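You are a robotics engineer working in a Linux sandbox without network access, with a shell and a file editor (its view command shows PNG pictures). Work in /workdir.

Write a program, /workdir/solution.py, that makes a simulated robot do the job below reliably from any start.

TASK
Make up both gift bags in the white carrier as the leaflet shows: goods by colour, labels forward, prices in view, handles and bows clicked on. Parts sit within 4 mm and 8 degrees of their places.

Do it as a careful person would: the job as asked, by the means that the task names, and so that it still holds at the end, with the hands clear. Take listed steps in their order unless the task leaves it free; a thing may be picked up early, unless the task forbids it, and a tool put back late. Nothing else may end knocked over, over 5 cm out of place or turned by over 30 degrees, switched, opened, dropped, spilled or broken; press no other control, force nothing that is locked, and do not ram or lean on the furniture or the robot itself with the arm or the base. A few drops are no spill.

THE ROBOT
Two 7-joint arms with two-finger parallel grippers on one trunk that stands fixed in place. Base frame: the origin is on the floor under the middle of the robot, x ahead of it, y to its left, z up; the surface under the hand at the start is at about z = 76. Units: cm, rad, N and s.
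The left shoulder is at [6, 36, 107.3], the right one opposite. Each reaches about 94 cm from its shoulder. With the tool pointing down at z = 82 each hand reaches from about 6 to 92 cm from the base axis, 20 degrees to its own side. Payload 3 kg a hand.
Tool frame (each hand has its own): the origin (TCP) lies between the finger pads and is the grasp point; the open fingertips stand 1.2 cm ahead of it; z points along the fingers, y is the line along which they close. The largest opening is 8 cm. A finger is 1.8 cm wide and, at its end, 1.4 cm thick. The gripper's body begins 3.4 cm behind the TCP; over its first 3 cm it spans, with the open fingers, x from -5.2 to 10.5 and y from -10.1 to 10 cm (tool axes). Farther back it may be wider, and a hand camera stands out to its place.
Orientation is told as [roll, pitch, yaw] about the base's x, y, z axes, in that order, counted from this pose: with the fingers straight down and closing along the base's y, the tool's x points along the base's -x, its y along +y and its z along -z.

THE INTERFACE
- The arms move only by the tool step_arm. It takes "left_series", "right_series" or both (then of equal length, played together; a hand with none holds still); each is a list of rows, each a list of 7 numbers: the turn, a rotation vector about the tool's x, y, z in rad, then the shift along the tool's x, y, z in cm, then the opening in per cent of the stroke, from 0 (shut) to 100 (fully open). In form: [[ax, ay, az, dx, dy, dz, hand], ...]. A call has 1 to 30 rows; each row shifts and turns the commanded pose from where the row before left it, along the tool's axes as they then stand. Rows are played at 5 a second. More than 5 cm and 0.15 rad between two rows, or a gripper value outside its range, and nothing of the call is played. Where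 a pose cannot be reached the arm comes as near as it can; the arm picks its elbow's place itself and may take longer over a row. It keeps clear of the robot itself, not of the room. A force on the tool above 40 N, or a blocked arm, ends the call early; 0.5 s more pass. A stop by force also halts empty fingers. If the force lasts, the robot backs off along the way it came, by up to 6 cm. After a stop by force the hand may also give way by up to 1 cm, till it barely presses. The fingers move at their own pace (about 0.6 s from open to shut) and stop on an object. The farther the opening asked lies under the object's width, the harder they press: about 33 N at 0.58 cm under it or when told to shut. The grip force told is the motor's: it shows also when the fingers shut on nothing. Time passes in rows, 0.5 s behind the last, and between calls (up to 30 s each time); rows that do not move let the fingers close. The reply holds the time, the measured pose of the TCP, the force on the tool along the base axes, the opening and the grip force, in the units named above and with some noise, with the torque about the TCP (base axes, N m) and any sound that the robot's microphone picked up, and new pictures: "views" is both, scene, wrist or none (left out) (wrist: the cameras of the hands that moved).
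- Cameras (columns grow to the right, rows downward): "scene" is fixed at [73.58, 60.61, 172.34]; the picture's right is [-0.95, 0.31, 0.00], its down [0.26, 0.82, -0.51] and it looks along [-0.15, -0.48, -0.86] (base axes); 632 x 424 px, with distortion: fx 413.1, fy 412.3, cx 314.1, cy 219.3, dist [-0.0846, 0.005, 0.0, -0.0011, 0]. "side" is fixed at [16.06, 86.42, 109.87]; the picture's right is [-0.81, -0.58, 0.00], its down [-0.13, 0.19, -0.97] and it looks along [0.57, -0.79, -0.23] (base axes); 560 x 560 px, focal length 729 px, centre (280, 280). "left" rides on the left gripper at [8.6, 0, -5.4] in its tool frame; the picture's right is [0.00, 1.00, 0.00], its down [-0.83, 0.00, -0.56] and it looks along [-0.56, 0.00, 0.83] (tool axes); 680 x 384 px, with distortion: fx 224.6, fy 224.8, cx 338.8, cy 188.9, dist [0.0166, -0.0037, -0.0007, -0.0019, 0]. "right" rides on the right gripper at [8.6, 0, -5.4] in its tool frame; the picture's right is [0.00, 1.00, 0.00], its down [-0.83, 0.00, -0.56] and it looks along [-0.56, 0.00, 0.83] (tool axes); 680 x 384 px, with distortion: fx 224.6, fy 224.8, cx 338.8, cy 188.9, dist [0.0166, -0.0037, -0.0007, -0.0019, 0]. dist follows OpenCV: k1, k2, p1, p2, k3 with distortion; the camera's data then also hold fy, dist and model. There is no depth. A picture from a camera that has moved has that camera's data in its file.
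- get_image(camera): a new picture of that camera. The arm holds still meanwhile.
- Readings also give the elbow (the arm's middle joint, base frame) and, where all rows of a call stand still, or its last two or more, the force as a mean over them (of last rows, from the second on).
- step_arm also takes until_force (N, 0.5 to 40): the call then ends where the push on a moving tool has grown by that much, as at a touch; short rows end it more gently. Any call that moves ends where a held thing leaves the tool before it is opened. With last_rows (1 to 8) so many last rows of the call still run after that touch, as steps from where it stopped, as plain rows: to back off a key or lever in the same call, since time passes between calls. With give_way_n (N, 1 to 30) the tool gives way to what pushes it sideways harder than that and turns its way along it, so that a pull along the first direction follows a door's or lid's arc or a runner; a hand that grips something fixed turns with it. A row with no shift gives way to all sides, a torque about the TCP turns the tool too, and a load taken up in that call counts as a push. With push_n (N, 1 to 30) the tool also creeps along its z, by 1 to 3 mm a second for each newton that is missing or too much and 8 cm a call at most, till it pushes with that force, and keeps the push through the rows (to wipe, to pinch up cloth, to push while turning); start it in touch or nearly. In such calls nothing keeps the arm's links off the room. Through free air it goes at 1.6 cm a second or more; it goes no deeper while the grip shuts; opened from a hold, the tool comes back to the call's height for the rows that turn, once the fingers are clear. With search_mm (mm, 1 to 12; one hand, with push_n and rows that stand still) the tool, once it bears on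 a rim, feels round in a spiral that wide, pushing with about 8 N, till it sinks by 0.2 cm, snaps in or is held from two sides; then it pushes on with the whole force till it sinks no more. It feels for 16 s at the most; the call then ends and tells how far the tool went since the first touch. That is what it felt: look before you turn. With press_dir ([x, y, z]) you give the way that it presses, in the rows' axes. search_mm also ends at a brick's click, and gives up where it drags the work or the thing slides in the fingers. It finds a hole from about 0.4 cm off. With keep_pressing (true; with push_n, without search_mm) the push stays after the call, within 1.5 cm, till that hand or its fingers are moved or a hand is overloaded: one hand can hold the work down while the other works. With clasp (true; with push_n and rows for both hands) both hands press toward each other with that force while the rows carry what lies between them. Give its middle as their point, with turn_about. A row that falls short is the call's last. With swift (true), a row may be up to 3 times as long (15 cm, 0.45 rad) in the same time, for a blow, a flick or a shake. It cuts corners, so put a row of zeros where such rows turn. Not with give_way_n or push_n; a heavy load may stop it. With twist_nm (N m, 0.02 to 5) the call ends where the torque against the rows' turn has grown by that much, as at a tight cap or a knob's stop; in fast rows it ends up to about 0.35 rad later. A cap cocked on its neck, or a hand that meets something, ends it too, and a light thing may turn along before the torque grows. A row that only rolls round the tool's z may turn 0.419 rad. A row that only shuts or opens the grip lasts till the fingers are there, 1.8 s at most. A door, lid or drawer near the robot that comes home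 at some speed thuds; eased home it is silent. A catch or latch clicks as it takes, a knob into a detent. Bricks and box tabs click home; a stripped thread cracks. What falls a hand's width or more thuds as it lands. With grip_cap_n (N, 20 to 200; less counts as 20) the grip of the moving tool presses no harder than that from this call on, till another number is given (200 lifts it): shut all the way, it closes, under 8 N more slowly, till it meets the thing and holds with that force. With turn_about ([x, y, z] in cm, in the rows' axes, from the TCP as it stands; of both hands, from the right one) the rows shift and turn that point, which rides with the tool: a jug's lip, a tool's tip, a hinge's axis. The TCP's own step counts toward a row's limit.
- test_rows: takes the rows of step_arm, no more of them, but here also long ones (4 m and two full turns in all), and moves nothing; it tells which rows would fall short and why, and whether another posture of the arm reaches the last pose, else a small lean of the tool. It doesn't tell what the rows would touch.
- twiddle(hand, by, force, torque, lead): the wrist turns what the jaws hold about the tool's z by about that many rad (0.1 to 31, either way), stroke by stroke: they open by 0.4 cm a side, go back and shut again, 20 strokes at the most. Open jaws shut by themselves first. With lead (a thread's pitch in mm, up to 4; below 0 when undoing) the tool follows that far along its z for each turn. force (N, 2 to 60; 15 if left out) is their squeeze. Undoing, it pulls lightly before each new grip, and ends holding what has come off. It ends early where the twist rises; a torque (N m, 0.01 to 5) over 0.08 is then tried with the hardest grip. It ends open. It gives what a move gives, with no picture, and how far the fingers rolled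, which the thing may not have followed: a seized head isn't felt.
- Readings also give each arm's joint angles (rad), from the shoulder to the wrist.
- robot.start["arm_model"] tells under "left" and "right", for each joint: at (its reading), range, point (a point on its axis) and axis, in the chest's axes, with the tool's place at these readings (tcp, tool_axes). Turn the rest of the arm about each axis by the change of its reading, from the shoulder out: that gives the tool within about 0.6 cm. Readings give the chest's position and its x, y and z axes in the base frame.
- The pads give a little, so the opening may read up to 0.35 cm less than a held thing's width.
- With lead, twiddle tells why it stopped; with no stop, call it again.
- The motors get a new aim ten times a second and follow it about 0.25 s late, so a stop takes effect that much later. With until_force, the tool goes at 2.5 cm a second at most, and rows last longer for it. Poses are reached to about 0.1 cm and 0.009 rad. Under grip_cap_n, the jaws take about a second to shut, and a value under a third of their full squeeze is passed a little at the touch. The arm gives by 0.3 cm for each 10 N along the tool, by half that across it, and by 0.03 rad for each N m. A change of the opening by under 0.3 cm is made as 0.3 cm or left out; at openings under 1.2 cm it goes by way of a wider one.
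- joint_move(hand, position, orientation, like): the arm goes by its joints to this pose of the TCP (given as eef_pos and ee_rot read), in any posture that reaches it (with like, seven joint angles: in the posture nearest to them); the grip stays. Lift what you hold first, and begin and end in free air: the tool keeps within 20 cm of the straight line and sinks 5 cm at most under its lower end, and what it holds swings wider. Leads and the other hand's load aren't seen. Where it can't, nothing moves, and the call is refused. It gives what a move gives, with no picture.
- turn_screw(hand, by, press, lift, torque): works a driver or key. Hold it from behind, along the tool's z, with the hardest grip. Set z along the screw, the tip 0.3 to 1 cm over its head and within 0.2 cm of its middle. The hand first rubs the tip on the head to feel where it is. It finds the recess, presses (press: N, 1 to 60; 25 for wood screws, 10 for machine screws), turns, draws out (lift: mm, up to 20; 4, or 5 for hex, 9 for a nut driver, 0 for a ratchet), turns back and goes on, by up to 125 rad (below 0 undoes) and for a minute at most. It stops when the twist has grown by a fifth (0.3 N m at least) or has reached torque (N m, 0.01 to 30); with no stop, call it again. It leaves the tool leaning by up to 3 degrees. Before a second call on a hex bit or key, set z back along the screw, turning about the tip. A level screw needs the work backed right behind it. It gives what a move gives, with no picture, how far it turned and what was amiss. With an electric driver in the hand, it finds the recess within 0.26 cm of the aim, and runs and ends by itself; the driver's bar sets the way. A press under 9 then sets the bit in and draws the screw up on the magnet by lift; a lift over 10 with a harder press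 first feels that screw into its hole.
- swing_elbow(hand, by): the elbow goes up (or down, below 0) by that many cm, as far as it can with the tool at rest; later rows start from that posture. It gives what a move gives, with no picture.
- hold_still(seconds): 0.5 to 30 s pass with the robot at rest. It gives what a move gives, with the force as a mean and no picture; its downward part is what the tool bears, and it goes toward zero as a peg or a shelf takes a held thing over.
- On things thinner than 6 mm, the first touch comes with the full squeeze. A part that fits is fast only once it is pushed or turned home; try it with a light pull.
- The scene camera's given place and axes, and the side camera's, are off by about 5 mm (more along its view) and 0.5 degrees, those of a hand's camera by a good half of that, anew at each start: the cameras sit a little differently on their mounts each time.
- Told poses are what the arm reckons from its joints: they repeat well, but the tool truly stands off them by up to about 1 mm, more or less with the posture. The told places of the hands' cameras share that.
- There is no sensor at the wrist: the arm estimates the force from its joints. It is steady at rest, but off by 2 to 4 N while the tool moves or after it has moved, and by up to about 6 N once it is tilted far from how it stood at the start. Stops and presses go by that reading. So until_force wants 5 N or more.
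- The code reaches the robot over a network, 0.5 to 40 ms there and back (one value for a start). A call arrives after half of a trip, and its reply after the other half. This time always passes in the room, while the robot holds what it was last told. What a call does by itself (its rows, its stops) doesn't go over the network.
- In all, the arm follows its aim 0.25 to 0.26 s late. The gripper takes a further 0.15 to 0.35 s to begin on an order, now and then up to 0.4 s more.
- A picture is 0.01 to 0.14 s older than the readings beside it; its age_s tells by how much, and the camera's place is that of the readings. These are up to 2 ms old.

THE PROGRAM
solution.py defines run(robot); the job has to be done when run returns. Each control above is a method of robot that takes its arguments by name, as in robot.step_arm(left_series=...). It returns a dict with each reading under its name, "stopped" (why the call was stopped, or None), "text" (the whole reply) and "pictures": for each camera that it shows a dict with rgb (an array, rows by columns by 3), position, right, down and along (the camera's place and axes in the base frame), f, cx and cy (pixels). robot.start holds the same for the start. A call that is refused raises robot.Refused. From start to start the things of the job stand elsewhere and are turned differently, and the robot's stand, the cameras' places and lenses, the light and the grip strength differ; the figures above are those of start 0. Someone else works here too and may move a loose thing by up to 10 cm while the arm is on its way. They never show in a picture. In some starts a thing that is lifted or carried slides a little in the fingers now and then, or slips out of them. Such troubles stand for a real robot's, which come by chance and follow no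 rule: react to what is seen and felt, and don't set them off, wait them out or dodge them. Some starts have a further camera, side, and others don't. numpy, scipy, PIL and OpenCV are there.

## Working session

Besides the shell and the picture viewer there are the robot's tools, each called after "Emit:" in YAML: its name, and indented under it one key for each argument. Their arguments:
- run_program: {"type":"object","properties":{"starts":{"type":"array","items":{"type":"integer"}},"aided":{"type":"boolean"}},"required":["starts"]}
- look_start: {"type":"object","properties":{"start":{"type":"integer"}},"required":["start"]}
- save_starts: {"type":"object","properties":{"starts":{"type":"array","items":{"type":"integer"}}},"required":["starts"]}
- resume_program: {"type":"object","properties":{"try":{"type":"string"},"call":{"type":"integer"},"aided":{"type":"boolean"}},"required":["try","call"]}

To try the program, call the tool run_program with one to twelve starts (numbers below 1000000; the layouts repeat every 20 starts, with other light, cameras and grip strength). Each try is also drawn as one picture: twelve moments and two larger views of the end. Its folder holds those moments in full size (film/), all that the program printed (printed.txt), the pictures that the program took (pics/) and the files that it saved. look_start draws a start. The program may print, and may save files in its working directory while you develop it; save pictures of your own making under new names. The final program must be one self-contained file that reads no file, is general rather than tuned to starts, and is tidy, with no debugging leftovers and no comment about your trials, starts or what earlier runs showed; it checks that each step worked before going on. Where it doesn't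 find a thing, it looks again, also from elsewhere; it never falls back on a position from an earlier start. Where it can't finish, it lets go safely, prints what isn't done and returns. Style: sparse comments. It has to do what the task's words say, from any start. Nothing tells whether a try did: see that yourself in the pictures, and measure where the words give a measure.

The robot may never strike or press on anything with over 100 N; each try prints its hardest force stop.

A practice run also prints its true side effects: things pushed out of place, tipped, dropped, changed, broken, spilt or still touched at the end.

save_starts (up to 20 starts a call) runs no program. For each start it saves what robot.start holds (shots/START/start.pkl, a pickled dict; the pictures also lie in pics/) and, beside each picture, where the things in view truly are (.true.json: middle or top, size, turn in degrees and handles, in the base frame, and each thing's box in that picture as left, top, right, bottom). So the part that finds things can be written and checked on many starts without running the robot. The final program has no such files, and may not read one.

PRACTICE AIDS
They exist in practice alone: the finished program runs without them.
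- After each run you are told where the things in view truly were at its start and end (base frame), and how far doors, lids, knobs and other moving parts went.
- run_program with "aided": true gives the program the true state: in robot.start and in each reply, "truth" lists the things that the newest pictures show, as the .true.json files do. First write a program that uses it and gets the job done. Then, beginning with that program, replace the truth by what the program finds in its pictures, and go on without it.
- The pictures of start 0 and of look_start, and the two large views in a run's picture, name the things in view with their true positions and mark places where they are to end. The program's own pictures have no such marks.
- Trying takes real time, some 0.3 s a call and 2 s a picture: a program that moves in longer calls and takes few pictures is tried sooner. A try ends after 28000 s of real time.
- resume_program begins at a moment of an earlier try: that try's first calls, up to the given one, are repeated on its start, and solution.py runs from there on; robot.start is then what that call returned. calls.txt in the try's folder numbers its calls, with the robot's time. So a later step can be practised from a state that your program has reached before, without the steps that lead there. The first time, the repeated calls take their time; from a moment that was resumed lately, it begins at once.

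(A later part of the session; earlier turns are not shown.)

```bash
cd /workdir && cat src/g_motion.py src/h_plan.py
```

```text
# ---------------------------------------------------------------- moving the arms

class Trouble(Exception):
    """A step did not go as meant."""


class Arm:
    def __init__(self, name):
        self.name, self.side, self.lens = name, 1 if name == "left" else -1, Lens()
        self.home = upright(40, 44 * self.side, 112, 0) @ DOWN
        self.opening = 8.0
        self.aim = self.pose = self.joints = self.width = self.force = self.other = None
        self.load = self.grip = self.grasp = None

    def disown(self):
        if self.load.holder is self:
            self.load.squash(1)
            self.load.holder = None
        self.load = None

    def bodies(self):
        return [(fingers(round(self.width, 1)), self.pose), (PALM, self.pose)]


def links(hand, q):
    """Tool frames, and the centres of balls that fill the arm behind the hand."""
    T, points, axes = chain(hand, q)
    elbow, wrist, across = points[:, 3], points[:, 5], axes[:, 5]
    balls = [wrist + t * (elbow - wrist) + s * 6 * (1 - t) * across for t in (0, 0.2, 0.4) for s in (-1, 0, 1)]
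    balls += [wrist + t * (elbow - wrist) for t in (0.6, 0.8, 1)] + [(wrist + T[:, :3, 3] - 20.7 * T[:, :3, 2]) / 2]
    return T, np.stack(balls, 1)


def strain(q):
    """How awkward postures are: near a joint's end, or with the forearm rolled far."""
    near = np.clip(0.5 - np.minimum(q - JOINT_LOW, JOINT_HIGH - q), 0, None)
    return 10 * (near ** 2).sum(-1) + 0.25 * q[..., 4] ** 2 + 0.3 * q[..., 2] ** 2


class Space:
    """All that one arm has to keep clear of, as points."""
    BALL = 6.5

    def __init__(self, things, arm, other=None):
        """The other arm is given as its tool frame, posture and opening."""
        self.arm, clouds = arm, [apply(t.pose, t.shape.skin) for t in things]
        self.balls = None
        if other:
            clouds += [apply(other[0], shape.skin) for shape in (PALM, fingers(round(other[2], 1)))]
            self.balls = links(arm.other.name, other[1][None])[1][0]
        self.points = np.vstack(clouds)
        self.tree = cKDTree(self.points)

    def near(self, T, shape):
        return self.points[self.tree.query_ball_point(apply(T, shape.middle), shape.radius + 2, return_sorted=False)]

    def room(self, T, shape):
        """The clearance of a body, up to 3 cm."""
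        room = min(shape.clearance(T, self.near(T, shape)), apply(T, shape.corners)[:, 2].min() - TABLE)
        if self.balls is not None:
            room = min(room, shape.clearance(T, self.balls, self.BALL + 4) - self.BALL - 1)
        return room

    def ball_room(self, balls):
        room = np.minimum(self.tree.query(balls, distance_upper_bound=self.BALL + 5)[0], balls[..., 2] - TABLE)
        if self.balls is not None:
            room = np.minimum(room, np.linalg.norm(balls[..., None, :] - self.balls, axis=-1).min(-1) - self.BALL - 2)
        return room - self.BALL

    def arm_room(self, q):
        return self.ball_room(links(self.arm.name, q)[1]).min(1)

    def hand_room(self, T, opening, load=None):
        room = min(self.room(T, PALM), self.room(T, fingers(round(opening, 1))))
        return min(room, self.room(T @ load[1], load[0])) if load else room


def pace(frames):
    """The running count of rows that a chain of frames needs."""
    far = np.linalg.norm(np.diff(frames[:, :3, 3], axis=0), axis=1) / 4.0
    wide = np.linalg.norm(rotvec(frames[:-1, :3, :3].transpose(0, 2, 1) @ frames[1:, :3, :3]), axis=1) / 0.125
    return np.r_[0, np.cumsum(np.maximum(far, wide) + 1e-6)]


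def eased(rows):
    """Fractions of the way for a move of so many rows, with a gentle start and end."""
    steps = np.ones(int(rows) + 2)
    steps[[0, -1]] = 0.5
    return np.cumsum(steps) / steps.sum()


def between(A, B, fractions):
    turning = rotvec(inv(A) @ B)
    return [frame(A[:3, 3] + f * (B[:3, 3] - A[:3, 3]), A[:3, :3] @ spin(f * turning)) for f in fractions]


def route(arm, goal, posture, space):
    """Tool frames to the goal along straight legs in joint space that touch nothing, or None."""
    load, opening = arm.load and (arm.load.shape, arm.grip), max(arm.opening, arm.width)
    ends = [(T[:3, 3], min(space.hand_room(T, opening, load), space.arm_room(q[None])[0]))
            for T, q in ((arm.aim, arm.joints), (goal, posture))]
    if ends[1][1] < -0.3:
        return None
    home, legs = postures(arm.name, [arm.home])[0][0], {}

    def leg(a, b, margin):
        key = a.tobytes() + b.tobytes(), margin
        if key not in legs:
            fine = np.linspace(0, 1, 40)
            rows = pace(chain(arm.name, a + fine[:, None] * (b - a))[0])
            q = a + np.interp(np.linspace(0, rows[-1], int(2 * rows[-1]) + 3), rows, fine)[:, None] * (b - a)
            frames = chain(arm.name, q)[0]
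            need = np.min([np.full(len(q), margin)] + [min(room, margin / 2) - 0.15 + margin / 10 * np.linalg.norm(frames[:, :3, 3] - p, axis=1)
                                                       for p, room in ends], 0)
            free = (space.arm_room(q) >= need).all() and all(
                space.hand_room(frames[i], opening, load) >= need[i] for i in np.argsort(np.arange(len(q)) % 4))
            at = np.interp(eased(rows[-1] * 2 / margin) * rows[-1], rows, fine)
            legs[key] = list(chain(arm.name, a + at[:, None] * (b - a))[0]) if free else None
        return legs[key]

    def escapes(T, q, lifts):
        frames = np.array([moved(T, by) for by in (*lifts, -9 * T[:3, 2], -5 * T[:3, 2])])
        return [q, *solve_arm(arm.name, frames, np.tile(q, (len(frames), 1)), 15)[0]]

    usual = [(0, 0, 6), (0, 0, 14), (-10, 0, 5), (-12, 0, 14), (-22, 8 * arm.side, 22), (0, 0, 24)]
    wider = usual + list(itertools.product((-12, -5, 0), (-8, 0, 8), (3, 10)))
    weight = np.array([2.5, 2.5, 1, 2, 0.7, 1, 0.7])
    for lifts, margin in ((usual, 2.0), (wider, 1.2)):
        ways = [(arm.joints, a, *via, b, posture) for a in escapes(arm.aim, arm.joints, lifts)
                for b in escapes(goal, posture, lifts) for via in ((), (home,))]
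        for way in sorted(ways, key=lambda w: np.linalg.norm(np.diff(w, axis=0) * weight, axis=1).sum()):
            pairs = [(a, b) for a, b in zip(way, way[1:]) if np.abs(a - b).max() > 1e-6]
            if all(leg(a, b, margin) for a, b in pairs[:1] + pairs[:0:-1]):
                return [T for a, b in pairs for T in leg(a, b, margin)][:-1] + [goal]
    return None


class Rig:
    """The two arms, their cameras, and the things known to be about them."""

    def __init__(self, robot):
        self.robot, self.things, self.fences, self.overview, self.clicks = robot, [], [], [], 0
        self.left, self.right = self.arms = [Arm(h) for h in HANDS]
        self.left.other, self.right.other = self.right, self.left
        self.read(robot.start)
        for arm in self.arms:
            arm.aim = arm.pose

    def read(self, reply):
        self.reply = reply
        self.clicks += sum(line.count("click") + line.count("snap") for line in reply["text"].splitlines() if "heard" in line)
        for arm in self.arms:
            R = Rotation.from_euler("xyz", reply[arm.name + "_ee_rot"]).as_matrix() @ DOWN[:3, :3]
            arm.pose, arm.joints = frame(reply[arm.name + "_eef_pos"], R), np.array(reply[arm.name + "_joint angles"])
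            arm.width, arm.force = reply[arm.name + "_grip_width"], np.array(reply[arm.name + "_ft_force"])
            if arm.load:
                arm.load.pose = arm.pose @ arm.grip

    def known(self, *but):
        return [t for t in self.things if t.pose is not None and t not in but]

    def space(self, arm, *but, alone=False, also=()):
        other = None if alone else (arm.other.pose, arm.other.joints, arm.other.width)
        return Space([*self.known(arm.load, *but), *self.fences, *also], arm, other)

    def play(self, arm, path, still=0, **options):
        """Leads the tool through these frames; returns why it stopped early, or None."""
        frames = [arm.aim, *path] + [path[-1] if path else arm.aim] * still
        rows = [[*rotvec(D), *D[:3, 3], arm.opening / 0.08] for D in (inv(A) @ B for A, B in zip(frames, frames[1:]))]
        for i in range(0, len(rows), 30):
            self.read(self.robot.step_arm(**{arm.name + "_series": np.array(rows[i:i + 30]).tolist()}, **options))
            arm.aim = frames[min(i + 30, len(rows))]
            far, wide = apart(arm.pose, arm.aim)
            if self.reply["stopped"] or far > 1.5 or wide > 5:
                arm.aim = arm.pose
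                return self.reply["stopped"] or "the pose was not reached"
        return None

    def slide(self, arm, goal, speed=10.0, **options):
        """A straight move at so many cm a second."""
        far, wide = apart(arm.aim, goal)
        return self.play(arm, between(arm.aim, goal, eased(max(5 * far / speed, wide / 6))), **options)

    def creep(self, arm, goal, speed=4.0, **options):
        """A straight move that makes up for how far the tool now stands from its aim."""
        return self.slide(arm, goal @ inv(arm.pose) @ arm.aim, speed, **options)

    def must(self, stop):
        if stop:
            raise Trouble(stop)

    def reach(self, arm, goal, posture=None, still=2):
        """Moves round all that is known, if there is a way; tells whether there was."""
        if np.less(apart(arm.aim, goal), (0.01, 0.1)).all():
            return True
        if np.less(apart(arm.aim, goal), (0.6, 3)).all():
            return not self.slide(arm, goal, 3)
        path = route(arm, goal, postures(arm.name, [goal])[0][0] if posture is None else posture, self.space(arm))
        if path is not None:
            self.must(self.play(arm, path, still))
        return path is not None

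    def travel(self, arm, goal):
        """Like reach, but sends the other hand home if it is in the way."""
        if not self.reach(arm, goal) and not (self.park(arm.other) and self.reach(arm, goal)):
            raise Trouble(f"no free way for the {arm.name} hand")

    def park(self, arm):
        if not self.reach(arm, arm.home, still=0):
            return False
        easy = postures(arm.name, [arm.home])[0][0]
        if np.abs(arm.joints - easy).max() > 0.7 and not arm.load:
            self.read(self.robot.joint_move(hand=arm.name, position=arm.home[:3, 3].tolist(),
                                            orientation=[0, 0, 0], like=easy.tolist()))
            arm.aim = arm.pose
        return True

    def set_jaws(self, arm, opening, **options):
        arm.opening = float(np.clip(opening, 0, 8))
        return self.play(arm, [], 2, **options)

    def shoot(self, arm):
        picture = self.robot.get_image(camera=arm.name)["pictures"][arm.name]
        return View(picture, arm.lens, arm.bodies()[:1] + arm.other.bodies())


def facing(eye, target, roll=0.0, raised=0.0):
    """The tool frame whose camera looks from the eye to the target, seen so many degrees clear of the fingers."""
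    along = unit(np.subtract(target, eye))
    right = unit(np.cross(EZ, along))
    return frame(eye, np.array([right, np.cross(along, right), along]).T) @ turn(EZ, roll) @ turn(EX, -raised) @ inv(CAMERA)


# ---------------------------------------------------------------- ways to hold each part

# The tool's frame in the part's, the width held, the opening to come with, a cost, and whether it serves to seat the part.
Grasp = namedtuple("Grasp", "frame width opening cost seats")
STANDOFF = 6.0


def pinches(centre, closing, approach, tilts, width, opening, cost=0.0, seats=True, back=0.0):
    """Both ways round, and tilted about the line along which the fingers close."""
    found = []
    for tilt, side in itertools.product(tilts, (1, -1)):
        y, z = side * unit(closing), spin(unit(closing) * np.radians(tilt)) @ unit(approach)
        T = frame(np.array(centre) - back * z, np.array([np.cross(y, z), y, z]).T)
        found.append(Grasp(T, width, opening, cost + (tilt / 50) ** 2, seats))
    return found


def fan(limit, step=15):
    return np.arange(-limit, limit + 1, step)


def bottle_pinches(height, width, girth, angles):
    found = []
    for a in range(0, 180, 15):
        found += pinches((0, 0, height), turn(EZ, a)[:3, 0], -EZ, fan(60), width, width + 2.2)
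    for a in angles:
        across, toward = turn(EZ, a)[:3, :2].T
        for z in (8, 11):
            found += pinches((0, 0, z), across, toward - 0.27 * EZ, fan(15), girth, min(8, girth + 1.6), 1, False, 0.5)
    return found


@lru_cache(None)
def grasps(kind):
    found = []
    if kind == "tote":
        for s in (-1, 1):
            for y in (-2.2, 2.2):
                found += pinches((s * 6.3, y, 8.6), EX, -EZ, fan(45), 0.3, 2.2, 0.2)
            found += pinches((0, s * 5.2, 8.6), EY, -EZ, fan(45), 0.3, 2.2)
    elif kind == "flag":
        found += pinches((0, 0, 8), EX, -EZ, fan(60, 7.5), 4.2, 6.0, back=0.2)
        found += pinches((0, 0, 8), EY, -EZ, fan(90), 0.2, 2.0, back=0.5)
        found += pinches((0, 0, 3.8), EY, EZ, (-90, -60, 60, 90), 0.2, 2.0, seats=False)
    elif kind == "pouf":
        found += pinches((0, 0, 6.9), EY, -EZ, fan(45), 3.7, 5.4, back=0.9)
    elif kind == "gel":
        found += bottle_pinches(15.4, 3.6, 6.6, (0, 180))
    elif kind == "mist":
        found += bottle_pinches(17.5, 3.1, 4.5, range(0, 360, 15))
    elif kind == "handle":
        found += pinches((0, 0, 16.1), EY, -EZ, fan(60, 7.5), 0.5, 2.4)
        for s in (-1, 1):
            found += pinches((0, 0, 16.1), EZ, s * EY, fan(45), 0.5, 2.4, 0.5, False)
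            found += pinches((s * 5.78, 0, 14.78), EY, (-s, 0, -1), fan(45), 0.5, 2.4, 0.2, False)
            for closing, approach in ((EY, -s * EX), (EX, EY), (EX, -EY)):
                found += pinches((s * 7.1, 0, 10), closing, approach, fan(45), 0.5, 2.4, 0.5, False)
    elif kind == "bow":
        found += pinches((0, 0, 4.6), EY, -EZ, fan(90), 3.8, 5.4, back=0.9)
        for s in (-1, 1):
            found += pinches((s * 2.2, 0, 4), EY, -s * EX, fan(30), 3.0, 5.4, 0.5, False, 0.3)
            for back in (0, 0.5, 1.0):
                found += pinches((0, 0, 0.15), EX, (0, s, 0.4), fan(40, 10), 1.8, 3.2, 0.3 + back, False, back)
            for x, z, width, lean, back in itertools.product((-2.2, 2.2), (4.1,), (5.3,), (-10, 10), (0, 0.6)):
                R = turn(EX, lean)[:3, :3]
                found += pinches((x, 0, z), R @ EZ, s * R @ EY, fan(30), width, 7.0, 0.8 + back, False, back)
            for lean, back in itertools.product((-10, 10), (-0.5, 0)):
                R = turn(EX, lean)[:3, :3]
                found += pinches((0, 0, 3.5), R @ EZ, s * R @ EY, fan(45), 7.0, 8.0, 1.5 + back, False, back)
    skin = SHAPES[kind].skin
    return [g for g in found if fingers(g.opening).clearance(g.frame, skin) > 0.1 and PALM.clearance(g.frame, skin) > 0.15]


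def holds(options, pose, rise, space, slack=0.0):
    """For each grasp, the cost to one arm of holding the part at this pose and lifting it; infinite if it can't."""
    hand, cost = space.arm.name, np.full(len(options), np.inf)
    tools = pose @ np.array([g.frame for g in options]).reshape(-1, 4, 4)
    index = np.nonzero((np.linalg.norm(tools[:, :3, 3] - 20.7 * tools[:, :3, 2] - SHOULDER[hand], axis=1) < 81)
                       & (tools[:, 2, 2] < 0.3))[0]
    if not len(index):
        return cost
    tools, margin = tools[index], 0.08 - 0.06 * slack
    q, ok = postures(hand, tools, margin)
    worst, room = strain(q), space.arm_room(q)
    for others in (shift(0, 0, rise) @ tools, tools @ shift(0, 0, -STANDOFF)):
        p, also = solve_arm(hand, others, q, 12, margin)
        ok, worst, room = ok & also, np.maximum(worst, strain(p)), np.minimum(room, space.arm_room(p))
    for i, T, awkward in zip(*(column[ok & (room > 0.5 - slack)] for column in (index, tools, worst))):
        tips = min(space.room(T @ shift(0, 0, -d), fingers(options[i].opening)) for d in (0, 2, 4)) + 0.3 * slack
        palm = tips > 0.12 and min(space.room(U, PALM) for U in (T, T @ shift(0, 0, -3), T @ shift(0, 0, -STANDOFF),
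                                                                 moved(T, (0, 0, rise / 2)), moved(T, (0, 0, rise))))
        if tips > 0.12 and palm > 0.5 - 0.4 * slack:
            cost[i] = options[i].cost + awkward + 0.15 / tips + 0.8 / max(palm, 0.5)
    return cost


def passable(given, taken):
    """Whether one hand can come to a grasp, and the other leave its own, without the two touching."""
    if given.frame[:3, 2] @ taken.frame[:3, 2] > 0.3 or apart(given.frame, taken.frame)[0] < 2:
        return False
    for fixed, moving in ((given, taken), (taken, given)):
        tips, palm = (apply(fixed.frame, s.skin) for s in (fingers(round(fixed.width, 1)), PALM))
        for T in (moving.frame, moving.frame @ shift(0, 0, -2), moving.frame @ shift(0, 0, -STANDOFF)):
            if PALM.clearance(T, np.vstack([tips, palm])) < 1 or fingers(moving.opening).clearance(T, palm) < 1 or \
                    min(fingers(round(w, 1)).clearance(T, tips) for w in (moving.opening, moving.width)) < 0.45:
                return False
    return True


# ---------------------------------------------------------------- planning a part's way to its seat

# Where each part sits in its host; how high it is lifted from the table, and how high above its seat it is lined up.
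SEAT = {"flag": shift(4.42, -4.4, 4.5), "pouf": shift(-1.9, -2.6, 4.5), "gel": shift(-2.62, 2.6, 0.45),
        "mist": shift(3.66, 2.6, 0.45), "handle": shift(0, 0, 6.6), "bow": shift(0, 0, 15.2)}
POCKETS = shift(-8.75, 0, 0.95), shift(8.75, 0, 0.95)
LIFT = {"tote": 3, "flag": 3, "pouf": 3.5, "gel": 2.5, "mist": 2.5, "handle": 5.5, "bow": 3}
HOVER = {"tote": 2.9, "flag": 6.2, "pouf": 6.4, "gel": 10.4, "mist": 10.4, "handle": 9.3, "bow": 2.8}

# What to do next with a part held so: "seat" it, "rest" it at a pose, or "pass" it at a pose to the other hand's grasp.
Step = namedtuple("Step", "cost arm grasp action pose taken", defaults=(None, None))


def lift_of(part):
    return (HOVER if part.host else LIFT)[part.kind]


class Plan:
    """The cheapest way to bring a part to its goal: directly, by way of the table, or from hand to hand."""

    def __init__(self, rig, part, goal, shunned=()):
        self.rig, self.part, self.options = rig, part, list(grasps(part.kind))
        self.spaces = [rig.space(arm, part, alone=True) for arm in rig.arms]
        if part.holder:
            self.options.append(part.holder.grasp._replace(frame=inv(part.holder.grip)))
        every = np.ones((2, len(self.options)), bool)
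        if part.holder:
            every[1 - rig.arms.index(part.holder), -1] = False
            self.now = np.where(every & (np.arange(every.shape[1]) == every.shape[1] - 1), 0, np.inf)
        else:
            self.now = self.holds(part.pose, lift_of(part), every & [g.seats or part.kind in ("bow", "handle", "flag")
                                                                     or not standing(part.pose) for g in self.options])
            for arm, grasp in shunned:
                self.now[rig.arms.index(arm)] += [2 * (g is grasp) for g in self.options]
        self.last = self.holds(goal, HOVER[part.kind], every & [g.seats for g in self.options])

    def holds(self, pose, rise, wanted):
        cost, count = np.full(wanted.shape, np.inf), len(grasps(self.part.kind))
        for row, space, wish in zip(cost, self.spaces, wanted):
            for slack, index in enumerate((np.nonzero(wish[:count])[0], count + np.nonzero(wish[count:])[0])):
                row[index] = holds([self.options[i] for i in index], pose, rise, space, slack)
        return cost

    def step(self, costs, extra, *action):
        k, i = np.unravel_index(costs.argmin(), costs.shape)
        return Step(costs[k, i] + extra, self.rig.arms[k], self.options[i], *action)

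    def best(self):
        step = self.step(self.now + self.last, 0, "seat")
        if self.part.holder:
            self.last[:, -1] = np.inf
        if step.cost > (np.inf if self.part.holder else 6) or np.isinf(step.cost):
            ways = self.rests() if self.part.kind in ("tote", "gel", "mist", "pouf") else self.passes()
            step = min([step, *ways], key=lambda s: s.cost)
        return step if np.isfinite(step.cost) else None

    def rests(self):
        wanted = np.isfinite(self.now) | np.isfinite(self.last)
        for place in free_places(self.rig, self.part, self.spaces[0]) if np.isfinite(self.now).any() else ():
            steps = []
            for pose in (upright(*place, yaw) for yaw in range(-180, 180, 45)):
                if self.spaces[0].room(moved(pose, (0, 0, 2)), self.part.shape) > 1.5:
                    there = self.holds(pose, LIFT[self.part.kind], wanted)
                    steps.append(self.step(self.now + there, 3 + (there + self.last).min(), "rest", pose))
            yield from steps
            if any(s.cost < 10 for s in steps):
                return

    def passes(self):
        options, count, ways = self.options, len(grasps(self.part.kind)), []
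        fits = lru_cache(None)(lambda i, j: passable(options[i], options[j]))
        first, last = ([[i for i in np.argsort(row)[:14] if np.isfinite(row[i])] for row in costs] for costs in (self.now, self.last))
        for k in (0, 1):
            ways += [(self.now[k, i] + self.last[1 - k, j] + 3, k, i, j) for i in first[k] for j in last[1 - k]]
            ways += [(self.now[k, i] + self.last[k, j] + options[m].cost + 7, k, i, m, j)
                     for i in first[k] for j in last[k] for m in range(count)]
        meet = lru_cache(None)(lambda k, i, j: self.meeting(k, options[i], options[j]))
        for cost, k, *chain in sorted(ways):
            pairs = list(zip(chain, chain[1:]))
            if all(fits(*pair) for pair in pairs) and all(meet((k + n) % 2, *pair) is not None for n, pair in enumerate(pairs)):
                yield Step(cost, self.rig.arms[k], options[chain[0]], "pass", meet(k, *pairs[0]), options[chain[1]])
                return
            if meet.cache_info().currsize > 25:
                return

    def meeting(self, k, given, taken):
        """A pose of the part in free air at which both arms hold it with ease."""
        turns = Rotation.random(500, random_state=1).as_matrix()
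        ways = turns @ np.array([given.frame[:3, 2], taken.frame[:3, 2]])[::1 - 2 * k].T
        turns = turns[np.argsort(ways[:, 1, 0] - ways[:, 1, 1] + 0.6 * ways[:, 2].sum(1) - 0.6 * ways[:, 0].sum(1))[:90]]
        middle = (given.frame[:3, 3] + taken.frame[:3, 3]) / 2
        for place in ((58, 0, 103), (52, 0, 108)):
            poses = np.array([frame(place - R @ middle, R) for R in turns])
            cost, balls = np.zeros(len(poses)), []
            sides = ((self.spaces[k], given), (self.spaces[1 - k], taken))
            for space, grasp in sides:
                q, ok = postures(space.arm.name, poses @ grasp.frame)
                away, also = solve_arm(space.arm.name, poses @ grasp.frame @ shift(0, 0, -STANDOFF), q, 12)
                cost += np.where(ok & also & (space.arm_room(q) > 2), np.maximum(strain(q), strain(away)), np.inf)
                balls.append(links(space.arm.name, q)[1])
            cost[np.linalg.norm(balls[0][:, :, None] - balls[1][:, None], axis=3).min((1, 2)) < 2 * Space.BALL + 6] = np.inf
            for i in np.argsort(cost)[:np.isfinite(cost).sum()]:
                if all(space.hand_room(poses[i] @ grasp.frame @ shift(0, 0, -d), grasp.opening) > 2
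                       for space, grasp in sides for d in (0, STANDOFF)) and self.spaces[0].room(poses[i], self.part.shape) > 2:
                    return poses[i]
        return None


def free_places(rig, part, space):
    """Places of bare tablecloth with room for a part to stand, the handiest first."""
    places = np.array([(x, y, TABLE) for x in np.arange(50, 80, 2.0) for y in np.arange(-30, 31, 2.0)])
    size = np.abs(part.shape.corners[:, :2]).max()
    rims = (places[:, None] + ring(0, 0, 0, size + 1.5, 8)).reshape(-1, 3)
    bare, seen = np.zeros(len(rims)), np.zeros(len(rims))
    for view in rig.overview:
        shown = view.shows(rims) & (unit(view.pose[:3, 3] - rims)[:, 2] > 0.9)
        bare, seen = bare + shown * (sample(view.pale, view.project(rims)[None])[0] > 0.6), seen + shown
    room = space.tree.query(places + (0, 0, 1))[0] - size
    cost = np.abs(places[:, 1]) / 10 + np.abs(places[:, 0] - 62) / 10 + 3 / np.clip(room, 0.1, 6)
    cost[(bare <= 0.6 * seen).reshape(len(places), -1).any(1) | (room < 1)] = np.inf
    order = np.argsort(cost)[:np.isfinite(cost).sum()]
    return [T[:3, 3] for T in distinct([frame(p) for p in places[order]], (0, 0, 0), 4, 7)]
```

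```bash
cd /workdir && cat src/i_look.py src/j_track.py src/k_work.py src/m_main.py
```

```text
# ---------------------------------------------------------------- choosing where to look from

# Eye, target and roll of the left camera's first round of the table; the right one's is its mirror image.
ROUND = [((44, 52, 105), (72, 32, 78), 0), ((62, 46, 113), (70, 36, 76), 0), ((37, 26, 100), (75, 28, 81), 0),
         ((66, 22, 114), (72, 29, 76), 30), ((46, 4, 104), (72, 26, 79), 0), ((62, 8, 112), (71, 8, 76), 0),
         ((43, 16, 103), (70, -6, 78), 0), ((56, 34, 116), (70, 14, 78), -50)]


@lru_cache(None)
def stations(distance):
    """Tool frames round a target at the origin, and the directions of their cameras from it."""
    frames, toward = [], []
    for azimuth, elevation in itertools.product(range(0, 360, 15), (8, 22, 36, 52, 70)):
        way = (turn(EZ, azimuth) @ turn(EY, -elevation))[:3, 0]
        for scale, roll, raised in itertools.product((1, 1.35, 1.8), (0, 180), (0, 18)):
            frames.append(facing(way * distance * scale, (0, 0, 0), roll, raised))
            toward.append(way * scale)
    return np.array(frames), np.array(toward)


def viewpoints(rig, arm, points, subjects, wish, distance, space):
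    """Free tool frames and postures from which the camera sees the points; the wish rates directions to the eye."""
    frames, ways = stations(distance)
    cost = wish(unit(ways)) + 2 * (np.linalg.norm(ways, axis=1) - 1)
    frames = shift(*points.mean(0)) @ frames
    wrists = frames[:, :3, 3] - 20.7 * frames[:, :3, 2]
    room = np.minimum(space.ball_room(wrists), space.ball_room((wrists + 2 * frames[:, :3, 3]) / 3) + 3)
    cost[(np.linalg.norm(wrists - SHOULDER[arm.name], axis=1) > 79) | (frames[:, 2, 2] > 0.2) | (room < 2)] = np.inf
    index = np.argsort(cost)[:min(300, np.isfinite(cost).sum())]
    if not len(index):
        return []
    q, ok = postures(arm.name, frames[index], 0.1)
    cost = cost[index] + strain(q) + 0.12 * np.linalg.norm(q - arm.joints, axis=1)
    cost[~ok | (space.arm_room(q) < 2)] = np.inf
    bodies = [(t.shape, t.pose) for t in rig.known(*subjects)] + arm.other.bodies()
    found = []
    for i in np.argsort(cost)[:np.isfinite(cost).sum()]:
        T = frames[index[i]]
        if len(found) > 2 and cost[i] >= found[2][0]:
            break
        room = space.hand_room(T, 8)
        if room > 1.7:
            eye = T @ CAMERA
            local, hidden = apply(inv(eye), points), np.zeros(len(points), bool)
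            for shape, pose in (*bodies, (fingers(8), T)):
                hidden |= shape.hides(pose, eye[:3, 3], points, 0.2)
            hidden |= (np.abs(local[:, :2]) > local[:, 2:] * (1.4, 0.75)).any(1)
            if hidden.mean() < 0.7:
                found = sorted(found + [(cost[i] + 5 * hidden.mean() + 3 - room, T, q[i])], key=lambda f: f[0])
    return [f[1:] for f in found[:3]]


def glances(rig, arm, points, subjects, count, distance=17, wish=None, taken=(), also=()):
    """Pictures of the points from places that differ from each other and from those of the views taken."""
    views, space = [], rig.space(arm, also=also)
    arm.opening = 8.0
    for _ in range(count):
        used = [unit(v.pose[:3, 3] - points.mean(0)) for v in (*taken, *views)]
        rate = lambda ways: (wish(ways) if wish else 0) + sum((4 * np.clip(ways @ u, 0, 1) ** 2 for u in used), 0 * ways[:, 0])
        if any(rig.reach(arm, *spot) for spot in viewpoints(rig, arm, points, subjects, rate, distance, space)):
            views.append(rig.shoot(arm))
    return views


def from_aside(ways):
    return 3 * ways[:, 2] ** 2


def from_above(ways):
    return 6 * (ways[:, 2] - 0.7) ** 2


def dots(thing, low=-np.inf, high=np.inf):
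    """A few points spread over a thing, between two heights of its own."""
    skin = thing.shape.skin
    skin = skin[(skin[:, 2] >= low) & (skin[:, 2] <= high)]
    return apply(thing.pose, skin[::max(1, len(skin) // 40)])


def clutter(leaflet):
    """The crowded ends of the table, which the leaflet stands among."""
    zones = [((86, 100), (-24, 20), (0, 33)), ((79, 88), (-28, -19), (0, 12)), ((78, 92), (5, 30), (0, 32)),
             ((70, 80), (7, 22), (0, 9)), ((-40, -21), (3, 20), (0, 32))]
    return Thing("clutter", None, leaflet.pose, Shape([box(*zone) for zone in zones], step=2.5))


def circuit(rig, lift=0):
    """A round of pictures, taken from above and in front of anything that may stand on the table."""
    unknown = [box((49, 110), (-80, 70), (TABLE, 97.5)), box((78, 110), (-80, 70), (TABLE, 109))]
    fences, views = rig.fences, []
    for arm in rig.arms:
        if arm.pose[0, 3] > 42 and not (rig.known() and rig.park(arm)):
            rig.must(rig.slide(arm, moved(arm.aim, (0, 0, max(0, 113 - arm.aim[2, 3]))), 20))
    rig.fences = fences + [Thing("unknown", None, np.eye(4), Shape(unknown, step=2.5))]
    try:
        rig.park(rig.right)
        for arm in rig.arms:
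            mirror, arm.opening = np.array([1, arm.side, 1]), 8.0
            for eye, target, roll in ROUND:
                if rig.reach(arm, facing(np.add(eye, (0, 2 * lift, lift)) * mirror, target * mirror, roll * arm.side)):
                    views.append(rig.shoot(arm))
            rig.park(arm)
    finally:
        rig.fences = fences
    return views


def take_stock(rig):
    """Calibrates the cameras and finds all the things of the job, with a second round for any that is missed."""
    wanted = [Thing(kind) for kind in ("leaflet", "carrier", "flag", "flag")]
    wanted += [Thing(kind, colour) for kind in ("tote", "gel", "pouf", "mist", "handle", "bow") for colour in COLOURS]
    rig.things, rig.overview = wanted, circuit(rig)
    calibrate(rig.arms, rig.overview)
    for lift in (0, 3):
        missed = [t for t in wanted if t.pose is None]
        if missed and lift:
            rig.overview += circuit(rig, lift)
        for thing in missed:
            find(thing, rig.overview, rig.known())
    for kind, held, slots in (("tray", "flag", FLAG_SLOTS), ("board", "handle", HANDLE_SLOTS)):
        rig.things.append(find_stand(kind, [t for t in rig.known() if t.kind == held], slots, rig.overview, rig.known()))
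    rig.fences = [clutter(t) for t in rig.known() if t.kind == "leaflet"]


# ---------------------------------------------------------------- keeping track of things

# How far (cm, degrees) a thing may be off, along and about its own axes, or the tool's if it is held.
RESTING, LYING, SHIFTED = (0.25, 0.25, 0.1, 0.3, 0.3, 1.5), (0.25, 0.25, 0.2, 2, 2, 2), (1, 1, 0.6, 6, 6, 8)
GRIPPED, SLIPPED, RELEASED = (0.2, 0.1, 0.2, 1.2, 2, 2), (1, 0.2, 1, 3, 15, 6), (0.2, 0.2, 0.15, 2, 2, 2.5)
# The least share of its edges that pictures bear out for a thing that is where it is thought to be.
SEEN = {"carrier": 0.62, "tote": 0.42, "flag": 0.5, "pouf": 0.5, "gel": 0.33, "mist": 0.38, "handle": 0.45, "bow": 0.42}


def levelled(pose):
    return upright(*pose[:3, 3], heading(pose[:3, 0]))


def slips(part):
    """Poses that a part may have slid or swung to between the fingers."""
    tool = part.holder.pose
    sag = unit(tool[2, :3] * (-1, 0, -1))
    return [tool @ frame(far * sag) @ turn(EY, angle) @ part.holder.grip for far in (0, 1, 2) for angle in (0, -14, 14, -32, 32)]


def track(thing, views, others, spread=None):
    """The belief that a thing has stayed put, unless a wider search explains the views clearly better."""
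    held = thing.holder is not None
    anchor = thing.holder.pose if held else frame(thing.middle)
    close = spread or (GRIPPED if held else RESTING if spread_for(thing, thing.pose) is UPRIGHT else LYING)

    def trial(spread, start, reach):
        belief = Belief(thing, anchor, spread, start)
        fit([belief], views, others, reach)
        return belief

    wide = SLIPPED if held else SHIFTED
    stayed, rivals = trial(close, thing.pose, 8), [trial(wide, thing.pose, 20)]
    if held and max(stayed.score, rivals[0].score) < SEEN[thing.kind] + 0.12:
        rivals += [trial(wide, T, 14) for T in slips(thing)[1:]]
    best = max(rivals, key=lambda b: b.score)
    return trial(close, best.pose, 8) if best.score > stayed.score + 0.08 and best.support > stayed.support else stayed


def measure(things, views, others, spreads=None):
    """Updates things that the same views show, so that they are right above all with respect to each other."""
    beliefs = []
    for thing, spread in zip(things, spreads or [None] * len(things)):
        beliefs.append(track(thing, views, others + [t for t in things if t is not thing], spread))
    if len(beliefs) > 1:
        fit(beliefs, views, others, 5, 0.1)
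    for belief in beliefs[::-1]:
        if belief.score >= SEEN[belief.thing.kind]:
            belief.thing.put(belief.pose)
    return [b.thing for b in beliefs if b.score < SEEN[b.thing.kind] and b.support / max(b.score, 0.01) > 20 or b.support < 5]


def offset(part, goal):
    """How far (cm, degrees) a part's middle is from where it would be at the goal."""
    middle = frame(SHAPES[part.kind].middle)
    return apart(part.pose @ middle, goal @ middle)


# ---------------------------------------------------------------- handling the parts

# How high above its seat a part meets the rim that it has to pass.
ENTRY = {"tote": 1.45, "flag": 2.5, "pouf": 2.5, "gel": 9.05, "mist": 9.05, "handle": 2.55, "bow": 1.2}
CLICKING = ("handle", "bow")
SETBACKS = 2


class Astray(Trouble):
    """A thing is not where it was thought to be."""

    def __init__(self, thing, what):
        super().__init__(f"the {thing.name} {what}")
        self.thing = thing


class Job:
    def __init__(self, rig):
        self.rig, self.shunned = rig, []

    def measure(self, views, *things, spreads=None):
        return measure(things, views, self.rig.known(*things), spreads)

    def expect(self, views, *things):
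        for thing in self.measure(views, *things):
            raise Astray(thing, "is not where it was")

    def seek(self, part):
        """Looks for a thing round where it was last, then all over the table."""
        rig, last, arms = self.rig, part.middle, sorted(self.rig.arms, key=lambda arm: -arm.side * part.middle[1])
        views = []
        for arm in arms:
            if len(views) < 4 and not arm.load:
                rig.park(arm.other)
                views += glances(rig, arm, ring(*last[:2], TABLE + 4, 7, 12), [part], 5 - len(views), 26, from_above, views)
        others = rig.known(part, *part.guests)
        if not measure([part], views, others):
            return
        if not find(part, views, others) and not find(part, views + circuit(rig), others):
            part.pose = None
            raise Trouble(f"the {part.name} was not found again")
        part.lodge(None)

    def inspect(self, part):
        """Finds a bow's pose anew from close by, as it can lie in many ways that look alike from afar."""
        rig, arm = self.rig, max(self.rig.arms, key=lambda arm: arm.side * part.middle[1])
        rig.park(arm.other)
        views = glances(rig, arm, dots(part), [part], 5, 14, from_above)
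        if not find(part, views, rig.known(part)):
            raise Astray(part, "is not where it was")

    def grips(self, arm, grasp):
        return 0.45 * grasp.width - 0.03 < arm.width < grasp.width + 0.6

    def take(self, arm, part, grasp):
        """Shuts the hand on a part that it stands off from."""
        rig, goal = self.rig, part.pose @ grasp.frame
        rig.must(rig.creep(arm, goal @ shift(0, 0, 1.5 - STANDOFF), 6))
        rig.creep(arm, goal @ shift(0, 0, -1.5), 2.5, until_force=7) or rig.creep(arm, goal, 1.5, until_force=6)
        if apart(arm.pose, goal)[0] < 0.4:
            rig.set_jaws(arm, 0)
            if self.grips(arm, grasp):
                part.lodge(None)
                arm.load, arm.grasp, part.holder = part, grasp, arm
                part.put(part.pose)
                part.squash(arm.width / grasp.width)
                return
        self.shunned.append((arm, grasp))
        rig.set_jaws(arm, grasp.opening)
        rig.slide(arm, goal @ shift(0, 0, -STANDOFF), 6)
        raise Astray(part, "could not be taken")

    def let_go(self, arm):
        arm.disown()
        self.rig.set_jaws(arm, arm.grasp.opening)
        self.rig.must(self.rig.slide(arm, arm.aim @ shift(0, 0, -STANDOFF), 6))

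    def still_held(self, arm):
        part = arm.load
        if part and not self.grips(arm, arm.grasp):
            arm.disown()
            raise Astray(part, "slipped out of the hand")

    def fetch(self, part, step):
        rig, arm, grasp, lift = self.rig, step.arm, step.grasp, lift_of(part)
        rig.park(arm.other)
        arm.opening = grasp.opening
        rig.travel(arm, part.pose @ grasp.frame @ shift(0, 0, -STANDOFF))
        before = part.pose
        self.expect([rig.shoot(arm)], part)
        if np.less(offset(part, before), (0.7, 8)).all():
            self.take(arm, part, grasp)
            rig.must(rig.slide(arm, moved(arm.aim, (0, 0, lift)), 5))
            self.still_held(arm)

    def carry(self, part, pose):
        arm = part.holder
        self.rig.park(arm.other)
        self.rig.travel(arm, pose @ inv(arm.grip))
        self.still_held(arm)

    def watch(self, part, *hosts, count=2, drop=0):
        """Measures a held part by pictures from both hands; tells whether it is held much as was thought."""
        rig, arm, before = self.rig, part.holder, part.pose
        sweep = [Thing("hand", None, moved(arm.pose, (0, 0, -f * drop)), PALM) for f in (0.5, 1)]
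        points = np.vstack([dots(part)] + [dots(host, host.shape.high[2] - 3) for host in hosts])
        views = [rig.shoot(arm)]
        views += glances(rig, arm.other, points, [part, *hosts], count, 17, from_aside, views, sweep)
        if not part.faced:
            orient(part, views, rig.known(part))
            if not part.faced:
                part.put(part.pose @ turn(EZ, 120 if part.kind == "mist" else 180))
                return False
        self.expect(views, part, *hosts)
        return np.less(offset(part, before), (1.5, 10)).all()

    def rest(self, part, pose):
        rig, arm = self.rig, part.holder
        at = lambda height: moved(pose, (0, 0, height)) @ inv(arm.grip)
        self.carry(part, moved(pose, (0, 0, LIFT[part.kind])))
        if self.watch(part, count=1 + (not part.faced), drop=LIFT[part.kind]):
            rig.must(rig.creep(arm, at(1)))
            rig.creep(arm, at(-0.8), 1, until_force=6)
            self.let_go(arm)
            part.put(upright(*part.pose[:2, 3], TABLE, heading(part.pose[:3, 0])))
            self.expect([rig.shoot(a) for a in rig.arms], part)

    def hand_over(self, part, step):
        rig, giver, taker = self.rig, part.holder, part.holder.other
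        self.carry(part, step.pose)
        if self.watch(part) and passable(giver.grasp._replace(frame=inv(giver.grip)), step.taken):
            taker.opening = step.taken.opening
            if not rig.reach(taker, part.pose @ step.taken.frame @ shift(0, 0, -STANDOFF)):
                self.shunned.append((taker, step.taken))
                raise Trouble(f"no free way for the {taker.name} hand")
            self.expect([rig.shoot(a) for a in rig.arms], part)
            self.take(taker, part, step.taken)
            self.let_go(giver)
            self.still_held(taker)

    def lower(self, part, goal):
        """Lets a lined-up part down till it touches; returns how high above the goal that is."""
        rig, arm = self.rig, part.holder
        height = lambda: part.pose[2, 3] - goal[2, 3]
        entry = ENTRY[part.kind]
        for level, speed in ((entry + 1.2, 2.5), (entry + 0.3, 1.5), (entry - 0.8, 1), (0.7, 2.5), (-1, 1)):
            if level < height() + 0.3 and rig.creep(arm, moved(goal, (0, 0, level)) @ inv(arm.grip), speed, until_force=6):
                break
        self.still_held(arm)
        return height()

    def press(self, part, clicks):
        """Presses a part home, harder each time; tells whether it has clicked or else withstands a light pull."""
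        rig, arm = self.rig, part.holder
        for force in (13, 21, 31):
            if rig.clicks == clicks:
                rig.slide(arm, moved(arm.aim, (0, 0, -0.4 - force / 12)), 0.8, until_force=force)
        if rig.clicks > clicks:
            return True
        home, loads = arm.pose, []
        for height in (0.1, 1):
            rig.slide(arm, moved(home, (0, 0, height)), 1, still=3)
            loads.append(arm.force[2])
        rig.slide(arm, home, 1, until_force=12)
        return loads[1] < min(loads[0], 0) - 3.5

    def seat(self, part, host, seat):
        rig, arm, hover = self.rig, part.holder, HOVER[part.kind]
        self.carry(part, moved(host.pose @ seat, (0, 0, hover)))
        if not self.watch(part, host, drop=hover):
            return
        host.put(levelled(host.pose))
        clicks, goal = rig.clicks, host.pose @ seat
        rig.must(rig.creep(arm, moved(goal, (0, 0, hover)) @ inv(arm.grip)))
        home = -0.7 < self.lower(part, goal) < (0.9 if part.kind in CLICKING else 0.45)
        if home and part.kind in CLICKING:
            home = self.press(part, clicks)
        if not home:
            rig.slide(arm, moved(arm.aim, (0, 0, hover - part.pose[2, 3] + goal[2, 3])), 4)
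            raise Trouble(f"the {part.name} did not go in")
        self.let_go(arm)
        part.lodge(host)
        self.measure([rig.shoot(a) for a in rig.arms], part, host, spreads=(RELEASED, None))
        host.put(levelled(host.pose))

    def install(self, part, host, seat):
        """Works a part to its seat step by step, planning anew after each; tells whether it got there."""
        self.shunned, astray, setbacks = [], None, 0
        for _ in range(20):
            try:
                if astray and not astray.holder:
                    self.seek(astray)
                astray = None
                if part.host is host:
                    return True
                step = Plan(self.rig, part, host.pose @ seat, self.shunned).best()
                if step is None:
                    print(f"no way was found to handle the {part.name}")
                    return False
                if not part.holder:
                    self.fetch(part, step)
                elif step.action == "rest":
                    self.rest(part, step.pose)
                elif step.action == "pass":
                    self.hand_over(part, step)
                else:
                    self.seat(part, host, seat)
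            except Trouble as trouble:
                print(trouble)
                astray, setbacks = getattr(trouble, "thing", None), setbacks + 1
                if part.pose is None or setbacks > SETBACKS:
                    return False
                if part.holder and not self.grips(part.holder, part.holder.grasp):
                    astray = part
                    part.holder.disown()
        return False


# ---------------------------------------------------------------- the job

def tasks(rig):
    """The leaflet's steps in their order: for each the parts that will do, their host and their seat in it."""
    named = {t.name: t for t in rig.things}
    left, right = colours_shown(named["leaflet"], rig.overview)
    flags = [t for t in rig.things if t.kind == "flag"]
    steps = [([named[f"{colour} tote"]], named["carrier"], pocket) for colour, pocket in ((right, POCKETS[1]), (left, POCKETS[0]))]
    order = [(kind, colour) for colour in (right, left) for kind in ("flag", "pouf")]
    order += [(kind, colour) for kind in ("gel", "mist", "handle", "bow") for colour in (left, right)]
    for kind, colour in order:
        parts = flags if kind == "flag" else [named[f"{colour} {kind}"]]
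        steps.append((parts, named[f"{colour} {'handle' if kind == 'bow' else 'tote'}"], SEAT[kind]))
    return steps


def run(robot):
    rig = Rig(robot)
    job = Job(rig)
    take_stock(rig)
    work(job)


def work(job):
    rig = job.rig
    for parts, host, seat in tasks(rig):
        if any(p.host is host for p in parts):
            continue
        parts = [p for p in parts if not p.host]
        part = min(parts, key=lambda p: getattr(Plan(rig, p, host.pose @ seat).best(), "cost", np.inf)) if len(parts) > 1 else parts[0]
        if part.kind == "bow":
            job.inspect(part)
        if not job.install(part, host, seat):
            break
    for arm in rig.arms:
        rig.park(arm)
```

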